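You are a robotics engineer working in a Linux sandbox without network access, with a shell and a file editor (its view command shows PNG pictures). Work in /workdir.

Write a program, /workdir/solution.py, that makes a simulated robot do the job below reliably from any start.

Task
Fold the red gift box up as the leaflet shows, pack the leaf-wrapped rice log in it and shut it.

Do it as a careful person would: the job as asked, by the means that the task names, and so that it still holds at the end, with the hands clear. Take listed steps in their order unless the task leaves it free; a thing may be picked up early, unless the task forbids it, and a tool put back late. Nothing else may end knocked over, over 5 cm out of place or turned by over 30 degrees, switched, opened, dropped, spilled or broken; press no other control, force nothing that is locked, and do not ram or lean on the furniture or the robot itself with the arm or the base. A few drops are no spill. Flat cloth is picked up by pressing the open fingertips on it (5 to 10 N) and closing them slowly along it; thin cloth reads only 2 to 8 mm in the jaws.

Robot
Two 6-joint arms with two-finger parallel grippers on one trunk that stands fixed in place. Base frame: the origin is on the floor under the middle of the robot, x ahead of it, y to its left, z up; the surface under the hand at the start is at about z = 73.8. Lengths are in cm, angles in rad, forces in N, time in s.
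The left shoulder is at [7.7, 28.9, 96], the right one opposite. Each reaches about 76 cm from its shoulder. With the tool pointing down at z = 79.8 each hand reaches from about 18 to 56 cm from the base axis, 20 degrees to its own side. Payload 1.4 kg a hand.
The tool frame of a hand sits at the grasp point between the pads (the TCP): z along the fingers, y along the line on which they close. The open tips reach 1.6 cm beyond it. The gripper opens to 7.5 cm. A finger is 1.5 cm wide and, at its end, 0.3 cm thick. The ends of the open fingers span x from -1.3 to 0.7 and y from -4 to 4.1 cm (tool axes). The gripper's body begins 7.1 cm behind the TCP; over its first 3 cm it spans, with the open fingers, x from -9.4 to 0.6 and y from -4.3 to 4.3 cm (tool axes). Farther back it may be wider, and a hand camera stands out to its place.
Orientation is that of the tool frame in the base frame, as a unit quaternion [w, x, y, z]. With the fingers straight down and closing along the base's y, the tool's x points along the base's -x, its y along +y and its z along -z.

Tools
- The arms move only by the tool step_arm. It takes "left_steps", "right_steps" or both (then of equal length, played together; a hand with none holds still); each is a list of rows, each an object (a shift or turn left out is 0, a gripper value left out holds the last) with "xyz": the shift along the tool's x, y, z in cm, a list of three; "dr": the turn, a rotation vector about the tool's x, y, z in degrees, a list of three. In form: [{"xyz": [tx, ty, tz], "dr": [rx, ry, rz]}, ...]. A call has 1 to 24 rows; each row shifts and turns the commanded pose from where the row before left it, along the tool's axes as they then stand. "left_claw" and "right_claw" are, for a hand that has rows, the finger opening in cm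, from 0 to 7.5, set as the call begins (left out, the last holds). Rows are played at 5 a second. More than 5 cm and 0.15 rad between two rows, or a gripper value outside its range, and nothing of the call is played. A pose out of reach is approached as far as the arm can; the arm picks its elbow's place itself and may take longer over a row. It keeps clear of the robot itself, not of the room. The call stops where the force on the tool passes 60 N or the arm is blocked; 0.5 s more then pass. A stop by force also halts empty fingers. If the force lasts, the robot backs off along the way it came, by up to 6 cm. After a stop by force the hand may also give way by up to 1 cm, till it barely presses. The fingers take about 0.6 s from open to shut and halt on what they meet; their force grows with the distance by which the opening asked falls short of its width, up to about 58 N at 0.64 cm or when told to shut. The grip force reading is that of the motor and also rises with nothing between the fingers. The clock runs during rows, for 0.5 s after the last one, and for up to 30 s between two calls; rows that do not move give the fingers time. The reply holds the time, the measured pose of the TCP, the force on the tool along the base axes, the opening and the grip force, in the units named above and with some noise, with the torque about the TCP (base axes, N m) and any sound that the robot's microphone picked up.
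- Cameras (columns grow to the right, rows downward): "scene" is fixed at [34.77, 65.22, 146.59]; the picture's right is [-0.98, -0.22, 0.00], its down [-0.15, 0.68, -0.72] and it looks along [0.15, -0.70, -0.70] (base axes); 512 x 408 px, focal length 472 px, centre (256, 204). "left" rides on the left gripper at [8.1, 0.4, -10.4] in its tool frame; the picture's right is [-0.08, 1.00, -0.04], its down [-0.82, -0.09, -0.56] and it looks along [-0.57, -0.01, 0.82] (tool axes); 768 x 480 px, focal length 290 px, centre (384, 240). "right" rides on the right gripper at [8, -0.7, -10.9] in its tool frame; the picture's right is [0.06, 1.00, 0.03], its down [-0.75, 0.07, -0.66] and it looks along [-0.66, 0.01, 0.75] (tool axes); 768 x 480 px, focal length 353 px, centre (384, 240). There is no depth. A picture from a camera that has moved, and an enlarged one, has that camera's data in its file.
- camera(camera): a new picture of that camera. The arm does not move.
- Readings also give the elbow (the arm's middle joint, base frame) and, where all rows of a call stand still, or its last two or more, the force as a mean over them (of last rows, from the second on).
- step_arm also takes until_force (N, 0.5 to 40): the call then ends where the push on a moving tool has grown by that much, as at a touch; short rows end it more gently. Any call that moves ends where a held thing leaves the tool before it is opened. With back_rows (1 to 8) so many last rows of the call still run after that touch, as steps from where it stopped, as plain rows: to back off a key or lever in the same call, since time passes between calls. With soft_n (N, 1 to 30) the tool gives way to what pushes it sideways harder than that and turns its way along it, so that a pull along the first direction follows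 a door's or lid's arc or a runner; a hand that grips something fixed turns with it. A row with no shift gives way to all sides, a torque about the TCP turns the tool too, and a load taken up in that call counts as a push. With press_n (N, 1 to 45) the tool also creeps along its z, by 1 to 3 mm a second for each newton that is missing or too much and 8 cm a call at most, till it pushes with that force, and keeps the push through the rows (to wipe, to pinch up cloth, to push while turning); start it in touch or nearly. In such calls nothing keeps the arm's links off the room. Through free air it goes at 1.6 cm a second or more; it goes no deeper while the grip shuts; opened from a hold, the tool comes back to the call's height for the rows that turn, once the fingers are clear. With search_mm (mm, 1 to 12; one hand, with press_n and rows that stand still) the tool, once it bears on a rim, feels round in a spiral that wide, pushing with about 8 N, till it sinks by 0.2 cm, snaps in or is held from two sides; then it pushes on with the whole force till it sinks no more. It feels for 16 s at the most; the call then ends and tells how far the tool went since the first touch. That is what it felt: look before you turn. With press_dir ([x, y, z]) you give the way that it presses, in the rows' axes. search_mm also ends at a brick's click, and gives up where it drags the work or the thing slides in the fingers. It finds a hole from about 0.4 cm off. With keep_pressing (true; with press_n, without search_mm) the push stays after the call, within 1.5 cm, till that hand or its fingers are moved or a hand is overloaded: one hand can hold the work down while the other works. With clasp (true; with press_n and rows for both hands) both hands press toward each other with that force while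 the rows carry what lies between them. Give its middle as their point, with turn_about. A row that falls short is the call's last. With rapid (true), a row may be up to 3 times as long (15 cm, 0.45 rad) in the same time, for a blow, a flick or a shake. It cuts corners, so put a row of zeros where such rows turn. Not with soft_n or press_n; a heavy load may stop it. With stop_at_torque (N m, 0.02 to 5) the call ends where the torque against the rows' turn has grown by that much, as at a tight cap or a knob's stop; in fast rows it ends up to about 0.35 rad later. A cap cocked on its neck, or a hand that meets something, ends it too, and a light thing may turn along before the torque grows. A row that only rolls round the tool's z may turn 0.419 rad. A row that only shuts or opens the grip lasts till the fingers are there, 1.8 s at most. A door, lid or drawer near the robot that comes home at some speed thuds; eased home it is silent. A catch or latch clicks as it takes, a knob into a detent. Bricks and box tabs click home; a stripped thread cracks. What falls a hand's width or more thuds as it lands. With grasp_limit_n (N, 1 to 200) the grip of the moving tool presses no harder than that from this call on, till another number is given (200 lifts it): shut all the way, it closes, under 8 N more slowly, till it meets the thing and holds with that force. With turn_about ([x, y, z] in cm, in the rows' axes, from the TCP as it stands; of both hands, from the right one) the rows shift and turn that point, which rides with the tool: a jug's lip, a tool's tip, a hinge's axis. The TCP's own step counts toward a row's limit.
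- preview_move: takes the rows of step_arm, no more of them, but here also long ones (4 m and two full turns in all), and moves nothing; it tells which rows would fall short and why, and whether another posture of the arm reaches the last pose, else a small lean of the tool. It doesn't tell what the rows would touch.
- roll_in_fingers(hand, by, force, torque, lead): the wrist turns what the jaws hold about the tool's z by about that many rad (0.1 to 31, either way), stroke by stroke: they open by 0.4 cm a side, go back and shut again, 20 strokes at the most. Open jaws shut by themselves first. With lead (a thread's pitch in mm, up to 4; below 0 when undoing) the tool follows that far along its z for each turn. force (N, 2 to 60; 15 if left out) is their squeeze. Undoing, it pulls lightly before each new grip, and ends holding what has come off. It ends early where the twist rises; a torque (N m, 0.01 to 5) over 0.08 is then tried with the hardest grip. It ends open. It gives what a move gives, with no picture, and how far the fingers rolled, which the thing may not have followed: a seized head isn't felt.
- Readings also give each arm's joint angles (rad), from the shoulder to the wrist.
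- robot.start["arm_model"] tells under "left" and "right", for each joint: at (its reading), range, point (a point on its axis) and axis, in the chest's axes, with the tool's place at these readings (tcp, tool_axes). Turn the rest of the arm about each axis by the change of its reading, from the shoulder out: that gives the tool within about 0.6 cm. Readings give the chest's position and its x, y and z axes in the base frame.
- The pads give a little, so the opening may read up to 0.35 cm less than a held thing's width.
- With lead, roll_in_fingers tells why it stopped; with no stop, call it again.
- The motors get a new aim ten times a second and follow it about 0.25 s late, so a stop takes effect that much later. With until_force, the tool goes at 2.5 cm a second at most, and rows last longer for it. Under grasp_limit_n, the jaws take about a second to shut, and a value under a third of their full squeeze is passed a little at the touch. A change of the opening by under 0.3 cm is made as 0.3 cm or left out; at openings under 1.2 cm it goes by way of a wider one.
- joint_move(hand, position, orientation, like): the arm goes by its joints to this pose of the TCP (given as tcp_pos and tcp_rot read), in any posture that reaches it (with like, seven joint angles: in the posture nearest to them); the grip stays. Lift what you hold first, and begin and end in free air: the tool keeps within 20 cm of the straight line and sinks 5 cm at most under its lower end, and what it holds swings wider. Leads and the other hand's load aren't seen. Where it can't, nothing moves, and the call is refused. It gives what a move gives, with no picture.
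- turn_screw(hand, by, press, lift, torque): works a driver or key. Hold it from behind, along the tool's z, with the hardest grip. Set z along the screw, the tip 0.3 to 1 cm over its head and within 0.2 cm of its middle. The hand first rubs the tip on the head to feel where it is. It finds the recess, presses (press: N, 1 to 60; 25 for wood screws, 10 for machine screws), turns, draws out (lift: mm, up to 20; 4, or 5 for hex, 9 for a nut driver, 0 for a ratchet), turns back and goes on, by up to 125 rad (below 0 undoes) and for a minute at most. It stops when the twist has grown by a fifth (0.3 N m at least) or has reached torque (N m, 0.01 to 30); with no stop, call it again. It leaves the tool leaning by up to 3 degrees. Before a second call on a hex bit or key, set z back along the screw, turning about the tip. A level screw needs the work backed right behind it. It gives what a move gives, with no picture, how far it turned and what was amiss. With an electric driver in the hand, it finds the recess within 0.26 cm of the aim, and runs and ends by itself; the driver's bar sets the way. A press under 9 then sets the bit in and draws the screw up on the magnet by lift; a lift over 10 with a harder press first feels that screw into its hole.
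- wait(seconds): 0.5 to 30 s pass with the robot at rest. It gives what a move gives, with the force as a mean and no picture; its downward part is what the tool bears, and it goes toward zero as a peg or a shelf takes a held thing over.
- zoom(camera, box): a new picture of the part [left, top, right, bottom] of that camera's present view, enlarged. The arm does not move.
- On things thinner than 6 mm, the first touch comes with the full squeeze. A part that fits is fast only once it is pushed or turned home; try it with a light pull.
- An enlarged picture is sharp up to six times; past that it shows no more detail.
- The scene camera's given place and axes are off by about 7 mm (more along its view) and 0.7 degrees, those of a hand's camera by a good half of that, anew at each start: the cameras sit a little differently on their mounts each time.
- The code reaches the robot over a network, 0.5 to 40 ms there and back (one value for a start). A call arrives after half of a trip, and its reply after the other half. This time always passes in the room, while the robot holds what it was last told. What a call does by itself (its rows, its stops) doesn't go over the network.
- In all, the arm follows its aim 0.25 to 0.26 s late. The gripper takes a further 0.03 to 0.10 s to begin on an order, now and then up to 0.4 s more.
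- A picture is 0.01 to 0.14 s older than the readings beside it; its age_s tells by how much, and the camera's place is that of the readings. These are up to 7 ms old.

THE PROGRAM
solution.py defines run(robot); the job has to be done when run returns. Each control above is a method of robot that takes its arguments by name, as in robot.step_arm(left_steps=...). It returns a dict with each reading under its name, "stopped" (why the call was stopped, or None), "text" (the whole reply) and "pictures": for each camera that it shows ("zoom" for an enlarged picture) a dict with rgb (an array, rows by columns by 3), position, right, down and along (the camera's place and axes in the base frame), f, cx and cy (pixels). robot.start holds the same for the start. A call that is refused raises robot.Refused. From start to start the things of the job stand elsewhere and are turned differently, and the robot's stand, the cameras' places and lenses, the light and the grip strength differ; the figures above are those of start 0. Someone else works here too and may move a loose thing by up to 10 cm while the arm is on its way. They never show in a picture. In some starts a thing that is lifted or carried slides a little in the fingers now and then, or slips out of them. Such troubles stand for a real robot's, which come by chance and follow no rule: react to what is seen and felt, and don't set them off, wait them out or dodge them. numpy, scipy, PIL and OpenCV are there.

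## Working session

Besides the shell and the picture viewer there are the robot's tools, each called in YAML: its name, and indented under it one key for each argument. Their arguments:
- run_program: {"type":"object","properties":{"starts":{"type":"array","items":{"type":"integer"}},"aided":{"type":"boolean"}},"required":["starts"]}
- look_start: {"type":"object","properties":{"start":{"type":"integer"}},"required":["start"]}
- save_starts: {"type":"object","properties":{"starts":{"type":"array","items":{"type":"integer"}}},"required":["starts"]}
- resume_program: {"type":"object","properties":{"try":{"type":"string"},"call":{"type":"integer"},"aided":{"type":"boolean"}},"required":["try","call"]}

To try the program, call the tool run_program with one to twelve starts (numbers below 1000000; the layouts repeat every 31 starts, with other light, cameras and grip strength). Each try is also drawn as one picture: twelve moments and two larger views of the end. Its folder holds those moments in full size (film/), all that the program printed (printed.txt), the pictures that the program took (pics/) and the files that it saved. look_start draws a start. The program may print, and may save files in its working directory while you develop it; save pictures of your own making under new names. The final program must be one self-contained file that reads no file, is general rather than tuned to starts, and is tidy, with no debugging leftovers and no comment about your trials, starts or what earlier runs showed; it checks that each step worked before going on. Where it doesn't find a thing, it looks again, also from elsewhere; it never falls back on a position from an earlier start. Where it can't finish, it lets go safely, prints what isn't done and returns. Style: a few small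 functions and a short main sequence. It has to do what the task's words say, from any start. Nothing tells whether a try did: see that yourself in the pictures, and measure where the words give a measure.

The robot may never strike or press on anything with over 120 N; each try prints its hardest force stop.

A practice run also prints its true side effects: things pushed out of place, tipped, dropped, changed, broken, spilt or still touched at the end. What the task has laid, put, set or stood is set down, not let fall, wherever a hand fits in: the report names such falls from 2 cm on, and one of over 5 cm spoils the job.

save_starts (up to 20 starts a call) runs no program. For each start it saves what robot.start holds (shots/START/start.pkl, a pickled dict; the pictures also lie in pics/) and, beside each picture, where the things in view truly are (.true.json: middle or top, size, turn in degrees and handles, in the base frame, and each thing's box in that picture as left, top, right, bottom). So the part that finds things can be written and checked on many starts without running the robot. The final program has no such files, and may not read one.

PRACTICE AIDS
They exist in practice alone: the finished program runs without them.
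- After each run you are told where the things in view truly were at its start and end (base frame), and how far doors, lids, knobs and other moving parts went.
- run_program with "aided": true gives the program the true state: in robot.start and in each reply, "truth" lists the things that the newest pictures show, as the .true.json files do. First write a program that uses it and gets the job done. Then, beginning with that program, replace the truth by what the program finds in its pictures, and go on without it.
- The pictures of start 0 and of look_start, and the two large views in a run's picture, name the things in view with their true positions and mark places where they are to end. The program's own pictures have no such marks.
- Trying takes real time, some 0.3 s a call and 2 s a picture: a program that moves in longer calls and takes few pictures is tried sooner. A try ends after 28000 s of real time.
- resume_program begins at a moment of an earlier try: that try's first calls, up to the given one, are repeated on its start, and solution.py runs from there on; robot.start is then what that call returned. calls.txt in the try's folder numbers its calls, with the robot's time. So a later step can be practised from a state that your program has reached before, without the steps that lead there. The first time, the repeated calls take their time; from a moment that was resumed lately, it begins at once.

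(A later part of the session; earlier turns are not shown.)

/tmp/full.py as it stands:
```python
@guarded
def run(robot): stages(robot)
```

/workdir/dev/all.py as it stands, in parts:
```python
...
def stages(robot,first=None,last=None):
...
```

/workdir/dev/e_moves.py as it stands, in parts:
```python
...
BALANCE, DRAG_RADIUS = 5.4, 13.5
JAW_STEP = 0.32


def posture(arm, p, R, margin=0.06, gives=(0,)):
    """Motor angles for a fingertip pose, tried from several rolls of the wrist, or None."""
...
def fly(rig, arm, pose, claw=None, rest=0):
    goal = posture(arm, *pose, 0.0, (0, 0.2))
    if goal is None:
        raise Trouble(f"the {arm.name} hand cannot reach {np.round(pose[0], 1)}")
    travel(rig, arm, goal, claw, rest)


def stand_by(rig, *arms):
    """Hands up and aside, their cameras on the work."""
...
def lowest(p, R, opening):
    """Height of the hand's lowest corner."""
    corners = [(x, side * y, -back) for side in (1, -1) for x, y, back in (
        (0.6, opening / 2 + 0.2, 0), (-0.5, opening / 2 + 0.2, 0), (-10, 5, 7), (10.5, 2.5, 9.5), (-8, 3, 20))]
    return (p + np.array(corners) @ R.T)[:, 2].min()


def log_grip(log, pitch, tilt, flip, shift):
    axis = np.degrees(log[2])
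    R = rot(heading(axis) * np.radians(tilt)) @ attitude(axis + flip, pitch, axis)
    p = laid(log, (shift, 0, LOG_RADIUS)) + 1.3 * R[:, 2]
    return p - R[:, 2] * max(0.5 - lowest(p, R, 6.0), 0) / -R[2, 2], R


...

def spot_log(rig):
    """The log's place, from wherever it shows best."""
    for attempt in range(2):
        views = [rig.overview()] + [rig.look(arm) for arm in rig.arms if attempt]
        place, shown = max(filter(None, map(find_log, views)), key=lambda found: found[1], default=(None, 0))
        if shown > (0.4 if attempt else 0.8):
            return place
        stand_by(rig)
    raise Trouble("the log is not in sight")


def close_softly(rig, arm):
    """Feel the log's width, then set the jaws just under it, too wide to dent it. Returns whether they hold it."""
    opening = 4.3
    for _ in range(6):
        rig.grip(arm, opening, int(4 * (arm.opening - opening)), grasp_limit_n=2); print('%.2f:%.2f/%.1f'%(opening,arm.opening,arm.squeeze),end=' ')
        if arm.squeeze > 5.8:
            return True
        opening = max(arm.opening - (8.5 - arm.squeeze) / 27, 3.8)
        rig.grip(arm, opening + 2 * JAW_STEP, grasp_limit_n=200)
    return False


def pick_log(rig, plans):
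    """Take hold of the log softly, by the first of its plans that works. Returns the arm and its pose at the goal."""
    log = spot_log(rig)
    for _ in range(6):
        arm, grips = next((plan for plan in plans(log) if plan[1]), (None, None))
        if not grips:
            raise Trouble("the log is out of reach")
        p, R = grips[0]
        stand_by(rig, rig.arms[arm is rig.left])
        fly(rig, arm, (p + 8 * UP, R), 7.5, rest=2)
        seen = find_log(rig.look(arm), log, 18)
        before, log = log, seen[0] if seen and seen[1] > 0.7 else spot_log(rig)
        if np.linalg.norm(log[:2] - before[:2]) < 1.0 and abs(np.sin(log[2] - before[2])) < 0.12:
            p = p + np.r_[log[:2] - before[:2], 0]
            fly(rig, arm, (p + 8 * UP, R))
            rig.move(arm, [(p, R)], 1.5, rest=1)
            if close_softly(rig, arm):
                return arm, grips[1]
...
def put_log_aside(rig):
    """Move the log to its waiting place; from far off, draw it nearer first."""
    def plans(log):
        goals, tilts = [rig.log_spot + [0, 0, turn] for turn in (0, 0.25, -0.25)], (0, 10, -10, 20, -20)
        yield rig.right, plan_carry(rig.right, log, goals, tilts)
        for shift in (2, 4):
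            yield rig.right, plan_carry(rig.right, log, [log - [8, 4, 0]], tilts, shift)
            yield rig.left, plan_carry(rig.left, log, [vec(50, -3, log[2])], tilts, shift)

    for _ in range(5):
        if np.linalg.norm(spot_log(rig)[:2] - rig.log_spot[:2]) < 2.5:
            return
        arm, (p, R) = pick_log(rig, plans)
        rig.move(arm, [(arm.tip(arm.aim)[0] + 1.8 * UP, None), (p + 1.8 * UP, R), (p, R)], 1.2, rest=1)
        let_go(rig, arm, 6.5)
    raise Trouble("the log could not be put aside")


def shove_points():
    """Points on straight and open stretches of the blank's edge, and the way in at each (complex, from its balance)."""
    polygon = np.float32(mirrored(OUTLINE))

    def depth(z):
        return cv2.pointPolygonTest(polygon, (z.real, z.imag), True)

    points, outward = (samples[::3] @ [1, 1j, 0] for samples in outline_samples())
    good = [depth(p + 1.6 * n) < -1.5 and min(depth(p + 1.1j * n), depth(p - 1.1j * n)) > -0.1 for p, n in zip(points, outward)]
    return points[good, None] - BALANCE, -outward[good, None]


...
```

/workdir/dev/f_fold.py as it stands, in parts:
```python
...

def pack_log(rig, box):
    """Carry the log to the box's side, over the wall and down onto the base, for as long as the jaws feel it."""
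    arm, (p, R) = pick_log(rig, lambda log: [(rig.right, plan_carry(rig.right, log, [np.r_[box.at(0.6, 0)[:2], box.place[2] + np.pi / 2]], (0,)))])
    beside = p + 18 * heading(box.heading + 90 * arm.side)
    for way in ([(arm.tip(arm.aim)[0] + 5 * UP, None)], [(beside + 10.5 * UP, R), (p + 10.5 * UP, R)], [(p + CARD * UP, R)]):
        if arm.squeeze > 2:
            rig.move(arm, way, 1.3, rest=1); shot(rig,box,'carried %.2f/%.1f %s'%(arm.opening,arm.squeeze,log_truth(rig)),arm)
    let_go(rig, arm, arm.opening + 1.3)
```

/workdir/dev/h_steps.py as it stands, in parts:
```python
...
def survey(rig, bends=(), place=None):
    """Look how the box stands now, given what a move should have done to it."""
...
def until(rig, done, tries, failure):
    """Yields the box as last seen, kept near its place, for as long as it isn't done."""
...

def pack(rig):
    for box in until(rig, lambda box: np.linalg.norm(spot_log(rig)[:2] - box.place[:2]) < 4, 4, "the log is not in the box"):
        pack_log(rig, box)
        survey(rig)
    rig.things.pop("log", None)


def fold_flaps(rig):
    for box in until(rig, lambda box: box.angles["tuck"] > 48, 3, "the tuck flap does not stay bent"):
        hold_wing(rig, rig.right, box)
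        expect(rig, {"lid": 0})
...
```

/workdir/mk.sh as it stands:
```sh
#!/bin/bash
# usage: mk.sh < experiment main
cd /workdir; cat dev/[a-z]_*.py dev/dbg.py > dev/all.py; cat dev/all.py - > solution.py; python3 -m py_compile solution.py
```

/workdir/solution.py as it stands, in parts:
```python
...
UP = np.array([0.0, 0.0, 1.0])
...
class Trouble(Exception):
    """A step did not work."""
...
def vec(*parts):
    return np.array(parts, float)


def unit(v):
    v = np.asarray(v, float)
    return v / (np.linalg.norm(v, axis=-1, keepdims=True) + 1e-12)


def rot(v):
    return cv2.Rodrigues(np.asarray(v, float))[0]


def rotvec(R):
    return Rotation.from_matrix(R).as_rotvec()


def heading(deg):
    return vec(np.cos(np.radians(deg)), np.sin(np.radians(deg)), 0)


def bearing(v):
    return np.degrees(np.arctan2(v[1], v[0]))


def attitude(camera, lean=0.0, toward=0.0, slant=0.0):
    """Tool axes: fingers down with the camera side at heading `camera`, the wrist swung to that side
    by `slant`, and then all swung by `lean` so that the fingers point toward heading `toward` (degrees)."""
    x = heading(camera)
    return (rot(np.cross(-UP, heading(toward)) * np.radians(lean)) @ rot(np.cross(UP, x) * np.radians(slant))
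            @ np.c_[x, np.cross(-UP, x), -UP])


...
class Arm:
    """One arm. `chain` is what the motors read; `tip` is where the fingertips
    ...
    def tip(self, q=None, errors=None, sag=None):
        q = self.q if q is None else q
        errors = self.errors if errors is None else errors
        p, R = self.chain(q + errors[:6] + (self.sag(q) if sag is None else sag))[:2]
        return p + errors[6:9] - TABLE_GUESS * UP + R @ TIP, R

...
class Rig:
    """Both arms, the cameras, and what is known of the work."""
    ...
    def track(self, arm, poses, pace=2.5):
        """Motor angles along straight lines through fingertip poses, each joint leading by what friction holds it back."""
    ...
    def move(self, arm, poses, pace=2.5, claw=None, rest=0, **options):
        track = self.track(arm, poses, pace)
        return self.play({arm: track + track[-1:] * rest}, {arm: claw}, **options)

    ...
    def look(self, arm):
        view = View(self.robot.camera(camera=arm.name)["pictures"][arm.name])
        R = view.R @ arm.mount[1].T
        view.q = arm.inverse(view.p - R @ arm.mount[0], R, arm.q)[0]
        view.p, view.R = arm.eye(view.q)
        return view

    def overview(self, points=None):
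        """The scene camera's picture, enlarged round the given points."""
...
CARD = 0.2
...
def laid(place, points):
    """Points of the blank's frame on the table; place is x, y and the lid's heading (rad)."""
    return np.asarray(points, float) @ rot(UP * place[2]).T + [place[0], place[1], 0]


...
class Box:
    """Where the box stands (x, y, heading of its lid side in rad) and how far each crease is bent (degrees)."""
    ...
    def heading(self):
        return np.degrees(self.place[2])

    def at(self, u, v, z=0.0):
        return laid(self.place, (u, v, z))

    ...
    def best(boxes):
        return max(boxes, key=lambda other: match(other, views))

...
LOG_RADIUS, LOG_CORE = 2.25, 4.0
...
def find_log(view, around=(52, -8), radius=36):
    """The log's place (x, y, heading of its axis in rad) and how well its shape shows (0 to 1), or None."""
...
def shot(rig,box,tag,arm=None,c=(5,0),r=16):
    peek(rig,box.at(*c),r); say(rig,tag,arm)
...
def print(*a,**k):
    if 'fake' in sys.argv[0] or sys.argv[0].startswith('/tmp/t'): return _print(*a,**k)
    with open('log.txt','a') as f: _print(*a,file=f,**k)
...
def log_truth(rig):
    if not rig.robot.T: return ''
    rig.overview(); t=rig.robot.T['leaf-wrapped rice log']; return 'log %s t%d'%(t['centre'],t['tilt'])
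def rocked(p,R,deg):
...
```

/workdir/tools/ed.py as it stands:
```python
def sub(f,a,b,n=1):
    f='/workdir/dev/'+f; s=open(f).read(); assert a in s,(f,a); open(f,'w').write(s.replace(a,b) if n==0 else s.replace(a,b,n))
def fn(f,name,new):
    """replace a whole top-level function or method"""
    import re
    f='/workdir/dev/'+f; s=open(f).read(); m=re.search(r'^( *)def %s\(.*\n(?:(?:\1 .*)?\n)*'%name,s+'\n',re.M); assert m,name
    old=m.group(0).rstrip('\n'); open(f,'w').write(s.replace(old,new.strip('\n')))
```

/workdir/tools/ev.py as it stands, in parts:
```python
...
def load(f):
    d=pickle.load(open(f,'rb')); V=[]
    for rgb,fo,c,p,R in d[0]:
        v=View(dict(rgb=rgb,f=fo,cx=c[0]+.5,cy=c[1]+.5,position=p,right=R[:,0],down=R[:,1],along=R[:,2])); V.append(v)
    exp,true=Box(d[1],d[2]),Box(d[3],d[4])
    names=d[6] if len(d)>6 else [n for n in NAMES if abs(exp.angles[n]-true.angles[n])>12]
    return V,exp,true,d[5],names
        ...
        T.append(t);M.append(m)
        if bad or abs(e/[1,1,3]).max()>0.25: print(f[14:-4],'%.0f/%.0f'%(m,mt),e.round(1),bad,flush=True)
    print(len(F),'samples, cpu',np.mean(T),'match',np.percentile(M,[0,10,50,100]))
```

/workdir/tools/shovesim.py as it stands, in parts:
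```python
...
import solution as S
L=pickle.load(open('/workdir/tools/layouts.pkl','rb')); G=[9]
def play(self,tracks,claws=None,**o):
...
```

```bash
cd /workdir && mkdir -p bak/105 && cp dev/*.py bak/105/ && cat > /tmp/edit.py <<'EOF'
import sys,re; sys.path.insert(0,'/workdir/tools')
from ed import *
f='/workdir/dev/e_moves.py'; s=open(f).read()
a=s.index('def log_grip('); b=s.index('def shove_points(')
new='''def spot_log(rig):
    """The log's place, from wherever it shows best."""
    for attempt in range(2):
        views = [rig.overview()] + [rig.look(arm) for arm in rig.arms if attempt]
        place, shown = max(filter(None, map(find_log, views)), key=lambda found: found[1], default=(None, 0))
        if shown > (0.4 if attempt else 0.8):
            return place
        stand_by(rig)
    raise Trouble("the log is not in sight")


def astride(log, pointing):
    """The pose with a finger on either side of the log, as deep as the table allows."""
    across = unit(np.cross(pointing, heading(np.degrees(log[2]))))
    p, R = laid(log, LOG_RADIUS * UP) + 1.3 * pointing, np.c_[np.cross(across, pointing), across, pointing]
    return p + pointing * max(0.4 - lowest(p, R, 5.6), 0) / pointing[2], R


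def above(p, R):
    return p + 4 * UP - 4 * R[:, 2], R


def plan_slide(arm, log, goal):
    """Poses astride the log that turn it where it lies to a goal's heading and push it there, or None."""
    def leaning(place):
        out = laid(place, (0, 0, 0)) - arm.points[0] * [1, 1, 0]
        spare = 48 - 3 * (unit(out) @ heading(np.degrees(place[2]))) ** 2
        lean = np.radians(np.clip(2.4 * (np.linalg.norm(out) - spare), 0, 44))
        return astride(place, np.sin(lean) * unit(out) - np.cos(lean) * UP)

    holds = laid(log, [(u, 0, 0) for u in (0, 1.5, -1.5, 3, -3)])[:, :2]
    hold = min(holds, key=lambda p: max(np.linalg.norm(p - arm.points[0, :2]), 63))
    for turn, flip in itertools.product(sorted((goal[2] - log[2]) % np.pi - vec(0, np.pi), key=abs), (0, np.pi)):
        start = vec(*hold, log[2] + flip)
        places = np.r_[np.linspace(start, start + (turn + np.clip(turn, -0.25, 0.25)) * UP, 8),
                       np.linspace(start + turn * UP, vec(*goal[:2], start[2] + turn), 6)]
        poses = list(map(leaning, places))
        if all(posture(arm, *pose) is not None for pose in poses):
            return poses
    return None


def plan_carry(arm, log, box):
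    """The most upright grip that reaches the log and its place in the box, as a pose for each, or None."""
    def grip(place, pitch, tilt):
        axis = np.degrees(place[2])
        return astride(place, rot(heading(axis) * np.radians(tilt)) @ attitude(axis, pitch, axis)[:, 2])

    ways = itertools.product(range(-40, 41, 10), range(-20, 21, 10), (0, np.pi), (-np.pi / 2, np.pi / 2))
    for pitch, tilt, flip, turn in sorted(ways, key=lambda way: abs(way[0]) + 1.6 * abs(way[1])):
        poses = grip(log + flip * UP, pitch, tilt), grip(vec(*box.at(0.6, 0)[:2], box.place[2] + turn), pitch, 0)
        if all(p[2] < 2.3 and posture(arm, p + lift * UP, R) is not None for p, R in poses for lift in (0, 8)):
            return poses
    return None


def straddle_log(rig, plan):
    """Set the right fingers loosely round the log, looking again from right above it. Returns the planned poses."""
    arm, log = rig.right, spot_log(rig)
    stand_by(rig, rig.left)
    for _ in range(4):
        poses = plan(log)
        if poses:
            fly(rig, arm, above(*poses[0]), 7.5, rest=2)
        seen = find_log(rig.look(arm), log, 18)
        before, log = log, seen[0] if seen and seen[1] > 0.7 else spot_log(rig)
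        hover, poses = arm.tip(), plan(log)
        if poses and np.linalg.norm(log[:2] - before[:2]) < 1.0 and np.linalg.norm(rotvec(hover[1].T @ poses[0][1])) < 0.4:
            fly(rig, arm, above(*poses[0]))
            rig.move(arm, poses[:1], 1.5, rest=1)
            rig.grip(arm, 5.1, 8, grasp_limit_n=3)
            return poses
    raise Trouble("the log is out of reach")


def let_go(rig, arm):
    rig.grip(arm, min(arm.opening + 1.4, 7.5), grasp_limit_n=200)
    rig.move(arm, [above(*arm.tip(arm.aim))], 1.5)
    stand_by(rig, arm)


def put_log_aside(rig):
    """Slide the log broadside to its waiting place, without squeezing it."""
    def goal(log):
        way = rig.log_spot - log
        return vec(*rig.log_spot[:2], np.radians(bearing(way) + 90)) if far else vec(*log[:2], rig.log_spot[2])

    for stroke in range(7):
        miss = rig.log_spot - spot_log(rig); print('log miss',miss,log_truth(rig))
        far = np.linalg.norm(miss[:2]) > 2.5 + 0.3 * stroke
        if not far and abs(np.sin(miss[2])) < 0.5:
            return
        rig.move(rig.right, straddle_log(rig, lambda log: plan_slide(rig.right, log, goal(log))), 1.2, rest=1)
        let_go(rig, rig.right)
    raise Trouble("the log could not be put aside")


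'''
open(f,'w').write((s[:a]+new+s[b:]).replace('JAW_STEP = 0.32\n',''))
fn('f_fold.py','pack_log','''
def pack_log(rig, box, squeeze):
    """Grip the log softly and carry it over the box's side and down onto the base, for as long as the jaws feel it."""
    arm = rig.right
    p, R = straddle_log(rig, lambda log: plan_carry(arm, log, box))[1]
    rig.grip(arm, 0, 5, grasp_limit_n=squeeze); print('gripped %.2f/%.1f'%(arm.opening,arm.squeeze))
    width, beside = arm.opening, p + 18 * heading(box.heading - 90)
    for way in ([(arm.tip(arm.aim)[0] + 5 * UP, None)], [(beside + 10.5 * UP, R), (p + 10.5 * UP, R)], [(p + CARD * UP, R)]):
        if arm.opening > width - 0.7:
            rig.move(arm, way, 1.3, rest=1); shot(rig,box,'carried %.2f/%.1f %s'%(arm.opening,arm.squeeze,log_truth(rig)),arm)
    let_go(rig, arm)
''')
fn('h_steps.py','pack','''
def pack(rig):
    tries = until(rig, lambda box: np.linalg.norm(spot_log(rig)[:2] - box.place[:2]) < 4, 3, "the log is not in the box")
    for box, squeeze in zip(tries, (5, 6.5, 7.5)):
        if not plan_carry(rig.right, spot_log(rig), box):
            put_log_aside(rig)
        pack_log(rig, box, squeeze)
        survey(rig)
    rig.things.pop("log", None)
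''')
EOF
python3 /tmp/edit.py; ./mk.sh < /tmp/full.py; cat > /tmp/t_slide.py <<'EOF'
import sys,pickle,json,glob,numpy as np,time
sys.path.insert(0,'/workdir')
from solution import *
start=pickle.load(open('shots/0/start.pkl','rb'))
arm=Arm(start,'right'); arm.opening=7.5
rig=Rig.__new__(Rig)
for s in range(31):
    T=json.load(open(glob.glob('shots/%d/pics/*scene*.true.json'%s)[0])); T=T if isinstance(T,list) else T.get('things',T)
    l={t['name']:t for t in T}['leaf-wrapped rice log']; row=[]
    for dx in (0,1.5):
        log=vec(*(l.get('centre') or l.get('middle'))[:2],np.radians(l['yaw']+90))+[dx,0,0]
        spot=vec(65.5 if s in(2,7,21,27) else 62.5,-19.2,0.7); way=spot-log
        t=time.time(); P=plan_slide(arm,log,vec(*spot[:2],np.radians(bearing(way)+90)))
        if P:
            q=posture(arm,*above(*P[0]),0.0,(0,0.2)); arm.q=arm.aim=q
            try: n=len(rig.track(arm,P+[above(*P[-1])],1.2))
            except Exception as e: n=repr(e)
            row.append('ok turn %.0f rows %s z %.1f %.1fs'%(np.degrees(np.linalg.norm(rotvec(P[0][1].T@P[8][1]))),n,max(p[2] for p,R in P),time.time()-t))
        else: row.append('NONE')
    print(s,log,row)
for x in (60,63,66,68):
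  for y in (-16,-19,-23):
    r=[]
    for a in (5,40,75,130):
        P=plan_carry(arm,vec(x,y,np.radians(a)),Box(vec(44,4,0)))
        r.append('%.0f/%.0f'%tuple(np.degrees(np.arccos(-R[2,2])) for p,R in P) if P else '-')
    print(x,y,r)
EOF
python3 /tmp/t_slide.py
```

```text
0 [ 57.7  -11.8    0.31] ['ok turn 24 rows 34 z 1.4 0.1s', 'ok turn 16 rows 34 z 1.3 0.1s']
1 [ 57.9  -15.    -0.26] ['ok turn 73 rows 41 z 1.6 0.1s', 'ok turn 66 rows 41 z 1.5 0.1s']
2 [68.9  -9.9   0.26] ['ok turn 32 rows 35 z 2.0 0.1s', 'ok turn 42 rows 38 z 2.2 0.1s']
3 [53.9  -5.6   3.72] ['ok turn 4 rows 37 z 1.3 0.1s', 'ok turn 1 rows 37 z 1.3 0.1s']
4 [ 49.6  -14.3    2.09] ['ok turn 49 rows 46 z 1.6 0.1s', 'ok turn 51 rows 46 z 1.6 0.1s']
5 [ 70.7  -15.1    2.48] ['ok turn 17 rows 33 z 2.2 0.1s', 'ok turn 20 rows 33 z 2.4 0.1s']
6 [ 58.5 -15.2  -0.7] ['ok turn 96 rows 48 z 1.6 0.1s', 'ok turn 88 rows 38 z 1.5 0.1s']
7 [68.6  -1.6   3.33] ['ok turn 20 rows 39 z 2.3 0.1s', 'ok turn 25 rows 39 z 2.4 0.1s']
8 [56.4  -6.5  -0.24] ['ok turn 47 rows 46 z 1.2 0.1s', 'ok turn 42 rows 46 z 1.3 0.1s']
9 [ 41.3  -15.7    4.15] ['ok turn 23 rows 44 z 1.6 0.1s', 'ok turn 23 rows 44 z 1.6 0.1s']
10 [ 58.5 -20.9   1.9] ['ok turn 2 rows 28 z 1.6 0.1s', 'ok turn 4 rows 27 z 1.6 0.1s']
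11 [ 53.4  -12.9    1.48] ['ok turn 26 rows 39 z 1.6 0.1s', 'ok turn 30 rows 34 z 1.6 0.1s']
12 [68.7 -3.7  4.4] ['ok turn 107 rows 50 z 2.4 0.1s', 'ok turn 112 rows 51 z 2.5 0.1s']
13 [56.8  -7.7   2.57] ['ok turn 67 rows 46 z 1.3 0.1s', 'ok turn 61 rows 46 z 1.4 0.1s']
14 [ 55.   -17.8   -0.44] ['ok turn 106 rows 48 z 1.6 0.1s', 'ok turn 105 rows 48 z 1.6 0.1s']
15 [ 67.9  -16.8    3.19] ['ok turn 62 rows 35 z 2.1 0.1s', 'ok turn 68 rows 36 z 2.1 0.1s']
16 [53.2  -5.2   2.27] ['ok turn 88 rows 49 z 1.4 0.1s', 'ok turn 84 rows 46 z 1.3 0.1s']
17 [ 47.5  -20.4    4.15] ['ok turn 36 rows 39 z 1.6 0.1s', 'ok turn 37 rows 40 z 1.6 0.1s']
18 [ 55.9  -21.    -0.63] ['ok turn 41 rows 40 z 1.6 0.1s', 'ok turn 38 rows 40 z 1.6 0.1s']
19 [ 59.9  -22.4    0.89] ['ok turn 105 rows 43 z 1.6 0.1s', 'ok turn 93 rows 41 z 1.6 0.1s']
20 [ 58.7  -12.5   -1.12] ['ok turn 76 rows 41 z 1.4 0.1s', 'ok turn 85 rows 43 z 1.4 0.1s']
21 [ 71.4  -12.1    1.27] ['ok turn 59 rows 36 z 2.4 0.1s', 'ok turn 51 rows 40 z 2.5 0.1s']
22 [ 69.8  -17.3   -0.35] ['ok turn 46 rows 35 z 2.2 0.1s', 'ok turn 49 rows 35 z 2.2 0.1s']
23 [ 58.   -16.2    2.34] ['ok turn 69 rows 41 z 1.6 0.1s', 'ok turn 75 rows 36 z 1.6 0.1s']
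24 [ 58.2  -19.7   -1.48] ['ok turn 0 rows 28 z 1.6 0.1s', 'ok turn 2 rows 27 z 1.6 0.1s']
25 [ 64.7  -14.6    2.27] ['ok turn 40 rows 34 z 1.8 0.1s', 'ok turn 22 rows 29 z 2.0 0.1s']
26 [ 55.3  -23.6    1.85] ['ok turn 11 rows 33 z 1.6 0.1s', 'ok turn 15 rows 34 z 1.6 0.1s']
27 [ 69.4  -16.1    2.84] ['ok turn 20 rows 28 z 2.1 0.1s', 'ok turn 32 rows 29 z 2.2 0.1s']
28 [41.1  -4.3   3.12] ['ok turn 58 rows 56 z 1.6 0.1s', 'ok turn 56 rows 56 z 1.6 0.1s']
29 [ 73.8  -10.6   -0.19] ['ok turn 35 rows 35 z 2.5 0.1s', 'NONE']
30 [54.6  -7.7   4.05] ['ok turn 13 rows 39 z 1.4 0.1s', 'ok turn 18 rows 39 z 1.3 0.1s']
60 -16 ['30/30', '30/30', '22/20', '22/20']
60 -19 ['30/30', '30/30', '22/20', '22/20']
60 -23 ['20/20', '30/30', '22/20', '30/30']
63 -16 ['30/30', '40/40', '28/20', '28/20']
63 -19 ['30/30', '30/30', '31/30', '31/30']
63 -23 ['30/30', '30/30', '31/30', '40/40']
66 -16 ['40/40', '40/40', '36/30', '36/30']
66 -19 ['40/40', '40/40', '36/30', '36/30']
66 -23 ['40/40', '40/40', '28/20', '28/20']
68 -16 ['40/40', '41/40', '44/40', '44/40']
68 -19 ['40/40', '41/40', '44/40', '44/40']
68 -23 ['40/40', '41/40', '44/40', '36/30']
```

```bash
cd /workdir && cat > /tmp/edit.py <<'EOF'
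import sys,re; sys.path.insert(0,'/workdir/tools')
from ed import *
sub('e_moves.py','''        hover, poses = arm.tip(), plan(log)
        if poses and np.linalg.norm(log[:2] - before[:2]) < 1.0 and np.linalg.norm(rotvec(hover[1].T @ poses[0][1])) < 0.4:
''','''        poses = poses and plan(log)
        if poses and np.linalg.norm(log[:2] - before[:2]) < 1.0 and abs(np.sin(log[2] - before[2])) < 0.12:
''')
sub('e_moves.py','''    for _ in range(4):
        poses = plan(log)''','''    for _ in range(5):
        poses = plan(log)''')
sub('e_moves.py','if all(posture(arm, *pose) is not None for pose in poses):','if all(posture(arm, *pose, 0.0, (0.1,)) is not None for pose in poses):')
EOF
python3 /tmp/edit.py; ./mk.sh < /tmp/full.py; python3 /tmp/t_slide.py | head -31 | grep -v "ok.*ok" ; python3 /tmp/t_slide.py | grep -c Trouble
cat > /tmp/main.py <<'EOF'
@guarded
def run(robot): stages(robot,None,'set_up')
EOF
./mk.sh < /tmp/main.py
```

```text
0
```

run_program:
  starts: [29,12,28,21]
  aided: true

```text
start 29: the program ran to its end; ended at 649 s after 415 calls; force stops 0; side effects: none; picture: runs/106_start29/film.png
truly, at the start (base frame, cm): red gift box middle [42.2, -1.0, 73.3], turned 4.0 degrees; leaf-wrapped rice log middle [72.3, -10.6, 75.4], turned -101.0 degrees; red gift box inside top [42.2, -0.6, 73.4], turned 4.0 degrees; red gift box left front ear middle [31.7, -9.4, 73.3], turned to -0.0 degrees (shut 90.0, open 0.0); red gift box front wall middle [42.7, -8.9, 73.3], turned to -0.0 degrees (shut 90.0, open 0.0); red gift box left lid wing middle [30.9, 14.2, 73.3], turned to -0.0 degrees (shut 90.0, open 0.0); red gift box left back ear middle [30.7, 6.1, 73.3], turned to -0.0 degrees (shut 90.0, open 0.0); red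 gift box lid middle [41.2, 14.8, 73.3], turned to -0.0 degrees (shut 90.0, open 0.0); red gift box back wall middle [41.7, 7.0, 73.3], turned to 0.0 degrees (shut 90.0, open 0.0); red gift box left outer wall middle [30.3, -1.7, 73.3], turned to 0.0 degrees (shut 90.0, open 0.0); red gift box left wall top middle [27.2, -1.9, 73.3], turned to -0.0 degrees (shut 90.0, open 0.0); red gift box tuck flap middle [40.7, 22.3, 73.3], turned to 0.0 degrees (shut 90.0, open 0.0); red gift box right front ear middle [53.7, -8.1, 73.3], turned to -0.0 degrees (shut 90.0, open 0.0); red gift box left inner wall middle [24.2, -2.1, 73.3], turned to -0.0 degrees (shut 90.0, open 0.0); red gift box right lid wing middle [51.6, 15.5, 73.3], turned to -0.0 degrees (shut 90.0, open 0.0); filter chamber middle [46.4, -46.2, 75.8], turned -132.0 degrees
truly, at the end (base frame, cm): red gift box middle [42.2, -1.0, 73.3], turned 4.0 degrees; leaf-wrapped rice log middle [71.9, -9.8, 75.4], turned -126.0 degrees; red gift box inside top [42.2, -0.6, 73.4], turned 4.0 degrees; red gift box left lid wing middle [30.9, 14.2, 73.3], turned to -0.0 degrees (shut 90.0, open 0.0); red gift box tuck flap middle [40.7, 22.3, 73.3], turned to 0.0 degrees (shut 90.0, open 0.0); red gift box left front ear middle [31.7, -9.4, 73.3], turned to -0.0 degrees (shut 90.0, open 0.0); red gift box lid middle [41.2, 14.8, 73.3], turned to -0.0 degrees (shut 90.0, open 0.0); red gift box left back ear middle [30.7, 6.1, 73.3], turned to -0.0 degrees (shut 90.0, open 0.0); red gift box front wall middle [42.7, -8.9, 73.3], turned to -0.0 degrees (shut 90.0, open 0.0); red gift box back wall middle [41.7, 7.0, 73.3], turned to 0.0 degrees (shut 90.0, open 0.0); glass with sweet milk middle [30.7, -52.2, 77.3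], turned -72.0 degrees; red gift box left wall top middle [27.2, -1.9, 73.3], turned to -0.0 degrees (shut 90.0, open 0.0); red gift box left inner wall middle [24.2, -2.1, 73.3], turned to -0.0 degrees (shut 90.0, open 0.0); red gift box left outer wall middle [30.3, -1.7, 73.3], turned to 0.0 degrees (shut 90.0, open 0.0); red gift box right lid wing middle [51.6, 15.5, 73.3], turned to -0.0 degrees (shut 90.0, open 0.0); filter chamber middle [46.4, -46.2, 75.8], turned -132.0 degrees
truly, parts that move: red gift box left front ear turns from 90 (shut) to 0 (open) degrees: -0 at the start, -0 to -0 on the way, -0 at the end; red gift box front wall turns from 90 (shut) to 0 (open) degrees: -0 at the start, -0 to -0 on the way, -0 at the end; red gift box left lid wing turns from 90 (shut) to 0 (open) degrees: -0 at the start, -0 to -0 on the way, -0 at the end; red gift box left back ear turns from 90 (shut) to 0 (open) degrees: -0 at the start, -0 to -0 on the way, -0 at the end; red gift box lid turns from 90 (shut) to 0 (open) degrees: -0 at the start, -0 to -0 on the way, -0 at the end; red gift box back wall turns from 90 (shut) to 0 (open) degrees: 0 at the start, 0 to 0 on the way, 0 at the end; red gift box left outer wall turns from 90 (shut) to 0 (open) degrees: 0 at the start, 0 to 0 on the way, 0 at the end; red gift box left wall top turns from 90 (shut) to 0 (open) degrees: -0 at the start, -0 to -0 on the way, -0 at the end

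start 12: the program ran to its end; ended at 116 s after 96 calls; force stops 0; side effects: none; picture: runs/106_start12/film.png
truly, at the start (base frame, cm): red gift box middle [45.3, 14.3, 74.3], turned -17.0 degrees; leaf-wrapped rice log middle [67.2, -3.7, 76.4], turned 162.0 degrees; red gift box inside top [45.5, 14.7, 74.4], turned -17.0 degrees; glass with sweet milk middle [31.7, -39.8, 78.5], turned -69.0 degrees; red gift box left inner wall middle [28.1, 19.7, 74.3], turned to -0.0 degrees (shut 90.0, open 0.0); red gift box left wall top middle [31.0, 18.8, 74.3], turned to -0.0 degrees (shut 90.0, open 0.0); red gift box left outer wall middle [33.9, 17.8, 74.3], turned to -0.0 degrees (shut 90.0, open 0.0); red gift box left front ear middle [32.5, 10.1, 74.3], turned to -0.0 degrees (shut 90.0, open 0.0); red gift box left back ear middle [37.1, 25.0, 74.3], turned to -0.0 degrees (shut 90.0, open 0.0); filter chamber middle [45.3, -32.1, 77.0], turned -112.0 degrees; red gift box front wall middle [43.0, 6.7, 74.3], turned to -0.0 degrees (shut 90.0, open 0.0); red gift box left lid wing middle [40.2, 32.5, 74.3], turned to 0.0 degrees (shut 90.0, open 0.0); red gift box back wall middle [47.7, 21.9, 74.3], turned to -0.0 degrees (shut 90.0, open 0.0); coffee serving tray middle [47.5, -61.7, 75.4], turned -41.0 degrees; red gift box lid middle [50.0, 29.4, 74.3], turned to 0.0 degrees (shut 90.0, open 0.0); filter plate middle [58.2, -43.4, 75.3], turned -44.0 degrees
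truly, at the end (base frame, cm): red gift box middle [45.3, 14.3, 74.3], turned -17.0 degrees; leaf-wrapped rice log middle [62.5, -18.5, 76.4], turned 133.0 degrees; red gift box inside top [45.5, 14.7, 74.4], turned -17.0 degrees; red gift box left inner wall middle [28.1, 19.7, 74.3], turned to -0.0 degrees (shut 90.0, open 0.0); red gift box left wall top middle [31.0, 18.8, 74.3], turned to -0.0 degrees (shut 90.0, open 0.0); red gift box left back ear middle [37.1, 25.0, 74.3], turned to -0.0 degrees (shut 90.0, open 0.0); glass with sweet milk middle [31.7, -39.8, 78.5], turned -69.0 degrees; red gift box left outer wall middle [33.9, 17.8, 74.3], turned to -0.0 degrees (shut 90.0, open 0.0); red gift box left lid wing middle [40.2, 32.5, 74.3], turned to 0.0 degrees (shut 90.0, open 0.0); red gift box left front ear middle [32.5, 10.1, 74.3], turned to -0.0 degrees (shut 90.0, open 0.0); filter chamber middle [45.3, -32.1, 77.0], turned -112.0 degrees; red gift box back wall middle [47.7, 21.9, 74.3], turned to -0.0 degrees (shut 90.0, open 0.0); red gift box lid middle [50.0, 29.4, 74.3], turned to 0.0 degrees (shut 90.0, open 0.0); red gift box front wall middle [43.0, 6.7, 74.3], turned to -0.0 degrees (shut 90.0, open 0.0); red gift box tuck flap middle [52.3, 36.5, 74.3], turned to 0.0 degrees (shut 90.0, open 0.0); red gift box right back ear middle [58.2, 18.4, 74.3], turned to -0.0 degrees (shut 90.0, open 0.0)
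truly, parts that move: red gift box left inner wall turns from 90 (shut) to 0 (open) degrees: -0 at the start, -0 to -0 on the way, -0 at the end; red gift box left wall top turns from 90 (shut) to 0 (open) degrees: -0 at the start, -0 to -0 on the way, -0 at the end; red gift box left outer wall turns from 90 (shut) to 0 (open) degrees: -0 at the start, -0 to -0 on the way, -0 at the end; red gift box left front ear turns from 90 (shut) to 0 (open) degrees: -0 at the start, -0 to -0 on the way, -0 at the end; red gift box left back ear turns from 90 (shut) to 0 (open) degrees: -0 at the start, -0 to -0 on the way, -0 at the end; red gift box front wall turns from 90 (shut) to 0 (open) degrees: -0 at the start, -0 to -0 on the way, -0 at the end; red gift box left lid wing turns from 90 (shut) to 0 (open) degrees: 0 at the start, 0 to 0 on the way, 0 at the end; red gift box back wall turns from 90 (shut) to 0 (open) degrees: -0 at the start, -0 to -0 on the way, -0 at the end

start 28: the program ran to its end; ended at 112 s after 72 calls; force stops 0; side effects: none; picture: runs/106_start28/film.png
truly, at the start (base frame, cm): red gift box middle [48.3, 23.0, 73.4], turned -18.0 degrees; leaf-wrapped rice log middle [39.6, -4.3, 75.4], turned 89.0 degrees; red gift box inside top [48.4, 23.4, 73.5], turned -18.0 degrees; filter chamber middle [40.1, -32.5, 75.9], turned -71.0 degrees; glass with sweet milk middle [42.0, -47.8, 77.4], turned -147.0 degrees; red gift box left inner wall middle [31.1, 28.6, 73.4], turned to -0.0 degrees (shut 90.0, open 0.0); red gift box left wall top middle [34.0, 27.7, 73.4], turned to -0.0 degrees (shut 90.0, open 0.0); red gift box left outer wall middle [36.9, 26.7, 73.4], turned to -0.0 degrees (shut 90.0, open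 0.0); red gift box left front ear middle [35.4, 19.0, 73.4], turned to -0.0 degrees (shut 90.0, open 0.0); red gift box left back ear middle [40.2, 33.8, 73.4], turned to -0.0 degrees (shut 90.0, open 0.0); red gift box front wall middle [45.8, 15.5, 73.4], turned to -0.0 degrees (shut 90.0, open 0.0); red gift box left lid wing middle [43.4, 41.3, 73.4], turned to -0.0 degrees (shut 90.0, open 0.0); red gift box back wall middle [50.8, 30.6, 73.4], turned to -0.0 degrees (shut 90.0, open 0.0); filter plate middle [59.9, -43.2, 74.3], turned -72.0 degrees; red gift box lid middle [53.2, 38.0, 73.4], turned to -0.0 degrees (shut 90.0, open 0.0); coffee serving tray middle [47.5, -65.6, 74.4], turned -90.0 degrees
truly, at the end (base frame, cm): red gift box middle [48.3, 23.0, 73.4], turned -18.0 degrees; leaf-wrapped rice log middle [63.3, -17.1, 75.4], turned 150.0 degrees; red gift box inside top [48.4, 23.4, 73.5], turned -18.0 degrees; red gift box left inner wall middle [31.1, 28.6, 73.4], turned to -0.0 degrees (shut 90.0, open 0.0); red gift box left wall top middle [34.0, 27.7, 73.4], turned to -0.0 degrees (shut 90.0, open 0.0); red gift box left outer wall middle [36.9, 26.7, 73.4], turned to -0.0 degrees (shut 90.0, open 0.0); red gift box left front ear middle [35.4, 19.0, 73.4], turned to -0.0 degrees (shut 90.0, open 0.0); red gift box left back ear middle [40.2, 33.8, 73.4], turned to -0.0 degrees (shut 90.0, open 0.0); red gift box front wall middle [45.8, 15.5, 73.4], turned to -0.0 degrees (shut 90.0, open 0.0); red gift box left lid wing middle [43.4, 41.3, 73.4], turned to -0.0 degrees (shut 90.0, open 0.0); red gift box back wall middle [50.8, 30.6, 73.4], turned to -0.0 degrees (shut 90.0, open 0.0); red gift box lid middle [53.2, 38.0, 73.4],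 turned to -0.0 degrees (shut 90.0, open 0.0); red gift box right front ear middle [56.4, 12.2, 73.4], turned to -0.0 degrees (shut 90.0, open 0.0); red gift box right outer wall middle [59.7, 19.3, 73.4], turned to -0.0 degrees (shut 90.0, open 0.0); red gift box right back ear middle [61.2, 27.0, 73.4], turned to -0.0 degrees (shut 90.0, open 0.0); red gift box tuck flap middle [55.5, 45.2, 73.3], turned to 0.0 degrees (shut 90.0, open 0.0)
truly, parts that move: red gift box left inner wall turns from 90 (shut) to 0 (open) degrees: -0 at the start, -0 to -0 on the way, -0 at the end; red gift box left wall top turns from 90 (shut) to 0 (open) degrees: -0 at the start, -0 to -0 on the way, -0 at the end; red gift box left outer wall turns from 90 (shut) to 0 (open) degrees: -0 at the start, -0 to -0 on the way, -0 at the end; red gift box left front ear turns from 90 (shut) to 0 (open) degrees: -0 at the start, -0 to -0 on the way, -0 at the end; red gift box left back ear turns from 90 (shut) to 0 (open) degrees: -0 at the start, -0 to -0 on the way, -0 at the end; red gift box front wall turns from 90 (shut) to 0 (open) degrees: -0 at the start, -0 to -0 on the way, -0 at the end; red gift box left lid wing turns from 90 (shut) to 0 (open) degrees: -0 at the start, -0 to -0 on the way, -0 at the end; red gift box back wall turns from 90 (shut) to 0 (open) degrees: -0 at the start, -0 to -0 on the way, -0 at the end

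start 21: the program ran to its end; ended at 162 s after 108 calls; force stops 0; side effects: none; picture: runs/106_start21/film.png
truly, at the start (base frame, cm): red gift box middle [48.1, 6.6, 74.0], turned -89.0 degrees; leaf-wrapped rice log middle [69.9, -12.1, 76.1], turned -17.0 degrees; red gift box inside top [48.5, 6.6, 74.1], turned -89.0 degrees; glass with sweet milk middle [46.5, -54.7, 78.2], turned -105.0 degrees; filter chamber middle [50.3, -46.7, 76.7], turned -104.0 degrees; coffee serving tray middle [53.8, -70.0, 75.0], turned -124.0 degrees; filter plate middle [68.2, -58.7, 75.0], turned -49.0 degrees; red gift box left inner wall middle [48.0, 24.7, 74.0], turned to -0.0 degrees (shut 90.0, open 0.0); red gift box left front ear middle [40.3, 17.6, 74.0], turned to -0.0 degrees (shut 90.0, open 0.0); red gift box left wall top middle [48.0, 21.7, 74.0], turned to -0.0 degrees (shut 90.0, open 0.0); filter press middle [45.2, -89.7, 75.7], turned -91.0 degrees
truly, at the end (base frame, cm): red gift box middle [48.1, 6.6, 74.0], turned -89.0 degrees; leaf-wrapped rice log middle [66.3, -20.1, 76.1], turned 130.0 degrees; red gift box inside top [48.5, 6.6, 74.1], turned -89.0 degrees; red gift box left front ear middle [40.3, 17.6, 74.0], turned to -0.0 degrees (shut 90.0, open 0.0); red gift box left inner wall middle [48.0, 24.7, 74.0], turned to -0.0 degrees (shut 90.0, open 0.0); red gift box left wall top middle [48.0, 21.7, 74.0], turned to -0.0 degrees (shut 90.0, open 0.0); red gift box left outer wall middle [48.0, 18.6, 74.0], turned to -0.0 degrees (shut 90.0, open 0.0); red gift box front wall middle [40.2, 6.6, 74.0], turned to -0.0 degrees (shut 90.0, open 0.0); red gift box right front ear middle [40.4, -4.5, 74.0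], turned to -0.0 degrees (shut 90.0, open 0.0); red gift box right inner wall middle [48.3, -11.4, 74.0], turned to -0.0 degrees (shut 90.0, open 0.0); red gift box right wall top middle [48.3, -8.4, 74.0], turned to -0.0 degrees (shut 90.0, open 0.0); red gift box left back ear middle [55.8, 17.8, 74.0], turned to -0.0 degrees (shut 90.0, open 0.0); filter chamber middle [50.3, -46.7, 76.7], turned -104.0 degrees; red gift box right outer wall middle [48.2, -5.3, 74.0], turned to 0.0 degrees (shut 90.0, open 0.0); glass with sweet milk middle [46.5, -54.7, 78.2], turned -105.0 degrees; red gift box back wall middle [56.1, 6.7, 74.0], turned to -0.0 degrees (shut 90.0, open 0.0)
truly, parts that move: red gift box left inner wall turns from 90 (shut) to 0 (open) degrees: -0 at the start, -0 to -0 on the way, -0 at the end; red gift box left front ear turns from 90 (shut) to 0 (open) degrees: -0 at the start, -0 to -0 on the way, -0 at the end; red gift box left wall top turns from 90 (shut) to 0 (open) degrees: -0 at the start, -0 to -0 on the way, -0 at the end; red gift box left outer wall turns from 90 (shut) to 0 (open) degrees: -0 at the start, -0 to -0 on the way, -0 at the end; red gift box front wall turns from 90 (shut) to 0 (open) degrees: -0 at the start, -0 to -0 on the way, -0 at the end; red gift box right front ear turns from 90 (shut) to 0 (open) degrees: -0 at the start, -0 to -0 on the way, -0 at the end; red gift box right inner wall turns from 90 (shut) to 0 (open) degrees: -0 at the start, -0 to -0 on the way, -0 at the end; red gift box right wall top turns from 90 (shut) to 0 (open) degrees: -0 at the start, -0 to -0 on the way, -0 at the end
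```

```bash
cd /workdir && for s in 29 12 28 21; do echo == $s; cut -c1-170 runs/106_start$s/log.txt | head -12; done; sed -n 40,58p runs/106_start29/calls.txt | cut -c1-120
```

```text
== 29
#39 cal [42.16 -0.74] 94.0  [43.  3.] [ 61.64 -19.22   0.7 ] box [42.2, -1.0, 73.3] 94 t0 
[array([-0.03, -0.03,  0.01, -0.03, -0.02, -0.02, -0.85, -0.37,  0.53,  0.35,  0.26, -0.  , -0.01, -0.  , -0.  ]), array([-0.01, -0.03,  0.02,  0.03, -0.  ,  0.  ,  0.85,
log miss [-10.64  -9.05  -2.25] log [72.3, -10.6, 75.4] t0
log miss [-10.56  -9.39  -2.04] log [72.1, -10.3, 75.4] t0
log miss [-10.61  -9.62  -1.92] log [72.2, -10.0, 75.4] t0
   DESYNC? right [ 0.02 -0.   -0.   -0.01  0.01  0.02]
log miss [-10.46  -9.48  -1.85] log [71.9, -10.2, 75.4] t0
log miss [-10.34  -9.59  -1.8 ] log [71.9, -10.1, 75.4] t0
log miss [-10.45  -9.7   -1.8 ] log [72.0, -10.0, 75.4] t0
log miss [-10.31  -9.68  -1.81] log [72.0, -10.0, 75.4] t0
Trouble in set_up: the log could not be put aside
   at [('set_up', 1463), ('put_log_aside', 968)]
== 12
#46 cal [45.93 14.19] 72.6  [43.67  3.  ] [ 62.31 -19.22   0.7 ] box [45.3, 14.3, 74.3] 73 t0 
[array([ 0.  , -0.03,  0.01, -0.05,  0.  , -0.01, -0.21, -0.14, -0.24,  0.24, -0.08, -0.29,  0.  , -0.  , -0.  ]), array([-0.  , -0.03, -0.  , -0.01,  0.  , -0.05,  0.21,
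log miss [ -5.8  -14.7   -0.56] log [67.2, -3.7, 76.4] t0
   !! 63 stopped in row 19 (right hand): the held thing left the tool; the commanded pose is now th stopped in row 19 (right hand): the held thing left the tool; the comm
log miss [-1.09 -0.84  0.6 ] log [62.4, -18.3, 76.4] t0
log miss [-0.78 -0.24 -0.04] log [62.5, -18.5, 76.4] t0
SAVED set_up call 96
== 28
#39 cal [47.99 23.39] 71.8  [43.33  3.  ] [ 63.84 -17.51   0.79] box [48.3, 23.0, 73.4] 72 t0 
[array([-0.  , -0.04,  0.02, -0.01,  0.01, -0.09,  0.12, -0.33,  0.44, -0.51, -0.16,  0.73, -0.01,  0.01, -0.  ]), array([-0.01, -0.02,  0.01, -0.  , -0.01,  0.02, -0.12,
log miss [ 24.49 -13.75   0.79] log [39.6, -4.3, 75.4] t0
log miss [ 31.95 -18.34   0.81] log [32.1, 0.4, 75.4] t0
log miss [ 0.92 -0.9  -0.27] log [63.3, -17.1, 75.4] t0
SAVED set_up call 72
== 21
#39 cal [48.79  6.91] 0.6  [47.  3.] [ 65.64 -19.22   0.7 ] box [48.1, 6.6, 74.0] 1 t0 
[array([-0.01, -0.04,  0.01, -0.05, -0.01, -0.07, -0.69, -0.15, -0.31, -0.64, -0.12,  0.55, -0.01, -0.  ,  0.  ]), array([-0.  , -0.03,  0.01,  0.  , -0.01,  0.02,  0.69,
log miss [-5.25 -7.62 -0.57] log [69.9, -12.1, 76.1] t0
log miss [-6.81 -7.72 -0.88] log [71.6, -11.8, 76.1] t0
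log miss [-7.65 -8.14 -1.07] log [72.5, -11.4, 76.1] t0
log miss [-1.27 -4.71 -1.17] log [66.1, -14.8, 76.1] t0
log miss [-2.01 -0.07 -2.34] log [66.8, -19.5, 76.1] t0
log miss [-1.51  0.64 -0.02] log [66.3, -20.1, 76.1] t0
SAVED set_up call 108
40 55.2 s camera
41 55.2 s camera
42 55.2 s camera
43 57.8 s step_arm
44 58.5 s joint_move
45 62.3 s step_arm
46 62.3 s camera
47 63.1 s step_arm
48 64.9 s step_arm
49 68.4 s step_arm
50 73.4 s step_arm
51 74.1 s step_arm
52 75.8 s step_arm
53 79.4 s step_arm
54 80.1 s joint_move
55 80.2 s camera
56 80.2 s camera
57 80.2 s camera
58 83.9 s step_arm
```

View /workdir/runs/106_start29/film.png

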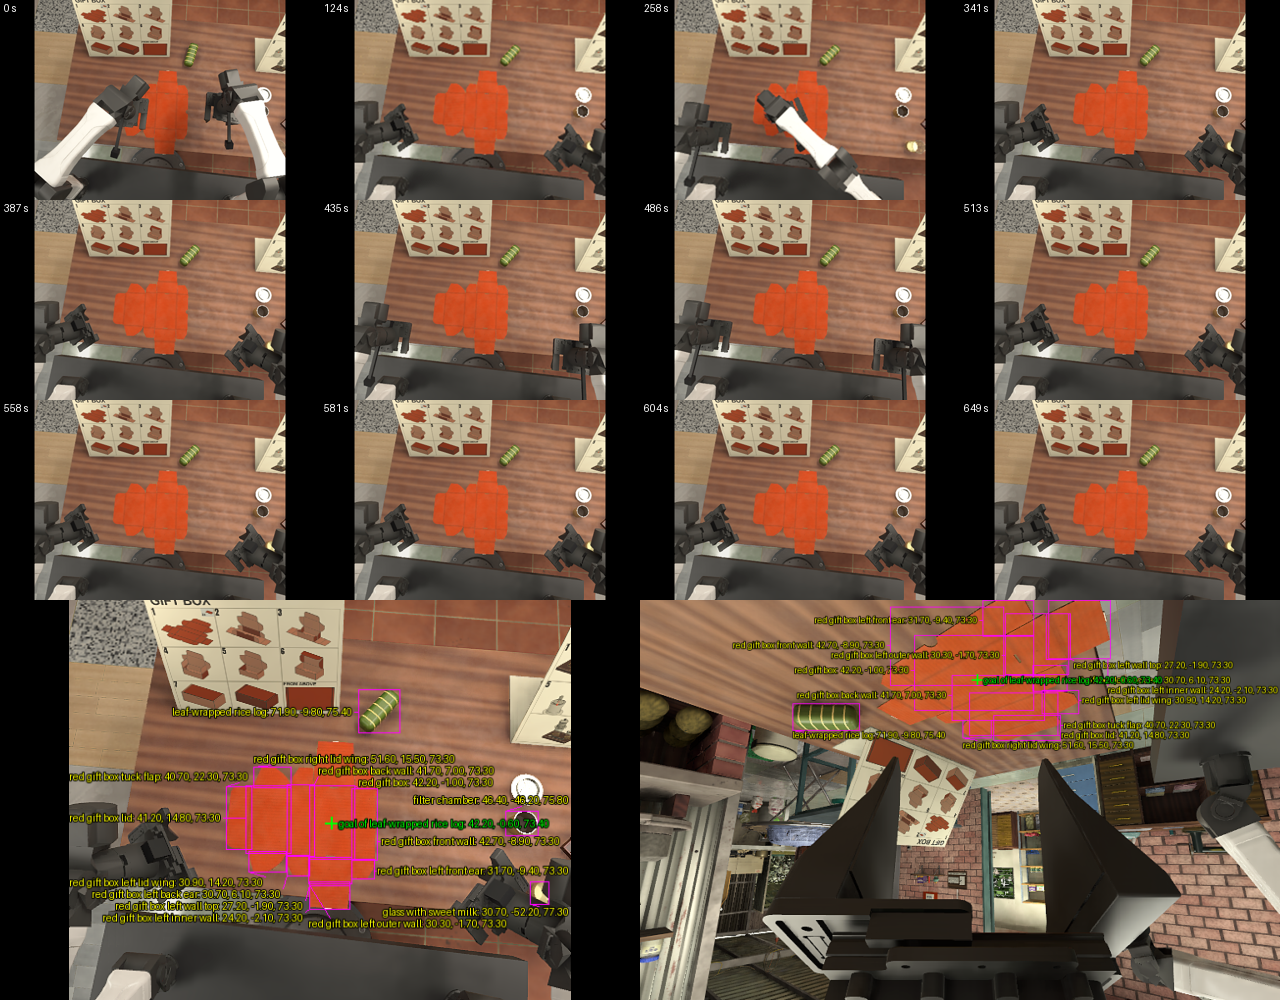

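```bash
cd /workdir && sed -n 39,60p runs/106_start28/calls.txt | tr '\n' ';'; ls runs/106_start28/pics | grep png | tail -12 | tr '\n' ' '; for f in $(ls runs/106_start28/pics/*.true.json | tail -9); do python3 -c "
import json,sys
T=json.load(open('$f')); T=T if isinstance(T,list) else T.get('things',T)
print('$f'[-22:],[(t['centre'],t['yaw']) for t in T if 'log' in t['name']])"; done
```

```text
39 53.3 s camera;40 53.4 s camera;41 53.5 s camera;42 53.5 s camera;43 56.1 s step_arm;44 56.9 s joint_move;45 60.1 s step_arm;46 60.1 s camera;47 61.0 s step_arm;48 62.9 s step_arm;49 66.3 s step_arm;50 71.7 s step_arm;51 76.2 s step_arm;52 77.2 s step_arm;53 78.9 s step_arm;54 81.9 s step_arm;55 82.6 s joint_move;56 82.7 s camera;57 82.7 s camera;58 82.8 s camera;59 86.2 s step_arm;60 86.3 s camera;045_scene.png 046_scene.png 047_scene.png 048_scene.png 049_scene.png 054_right.png 068_scene.png 069_scene.png 070_scene.png 072_right.png 087_scene.png 088_scene.png ls: cannot access 'runs/106_start28/pics/*.true.json': No such file or directory
```

```bash
cd /workdir/runs/106_start28/pics && python3 -c "
import cv2,numpy as np
L=[cv2.imread(n+'.png') for n in ('049_scene','054_right','068_scene')]
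cv2.imwrite('/tmp/m.png',np.hstack([cv2.resize(i,(int(i.shape[1]*330/i.shape[0]),330)) for i in L]))"
```

```text
(no output)
```

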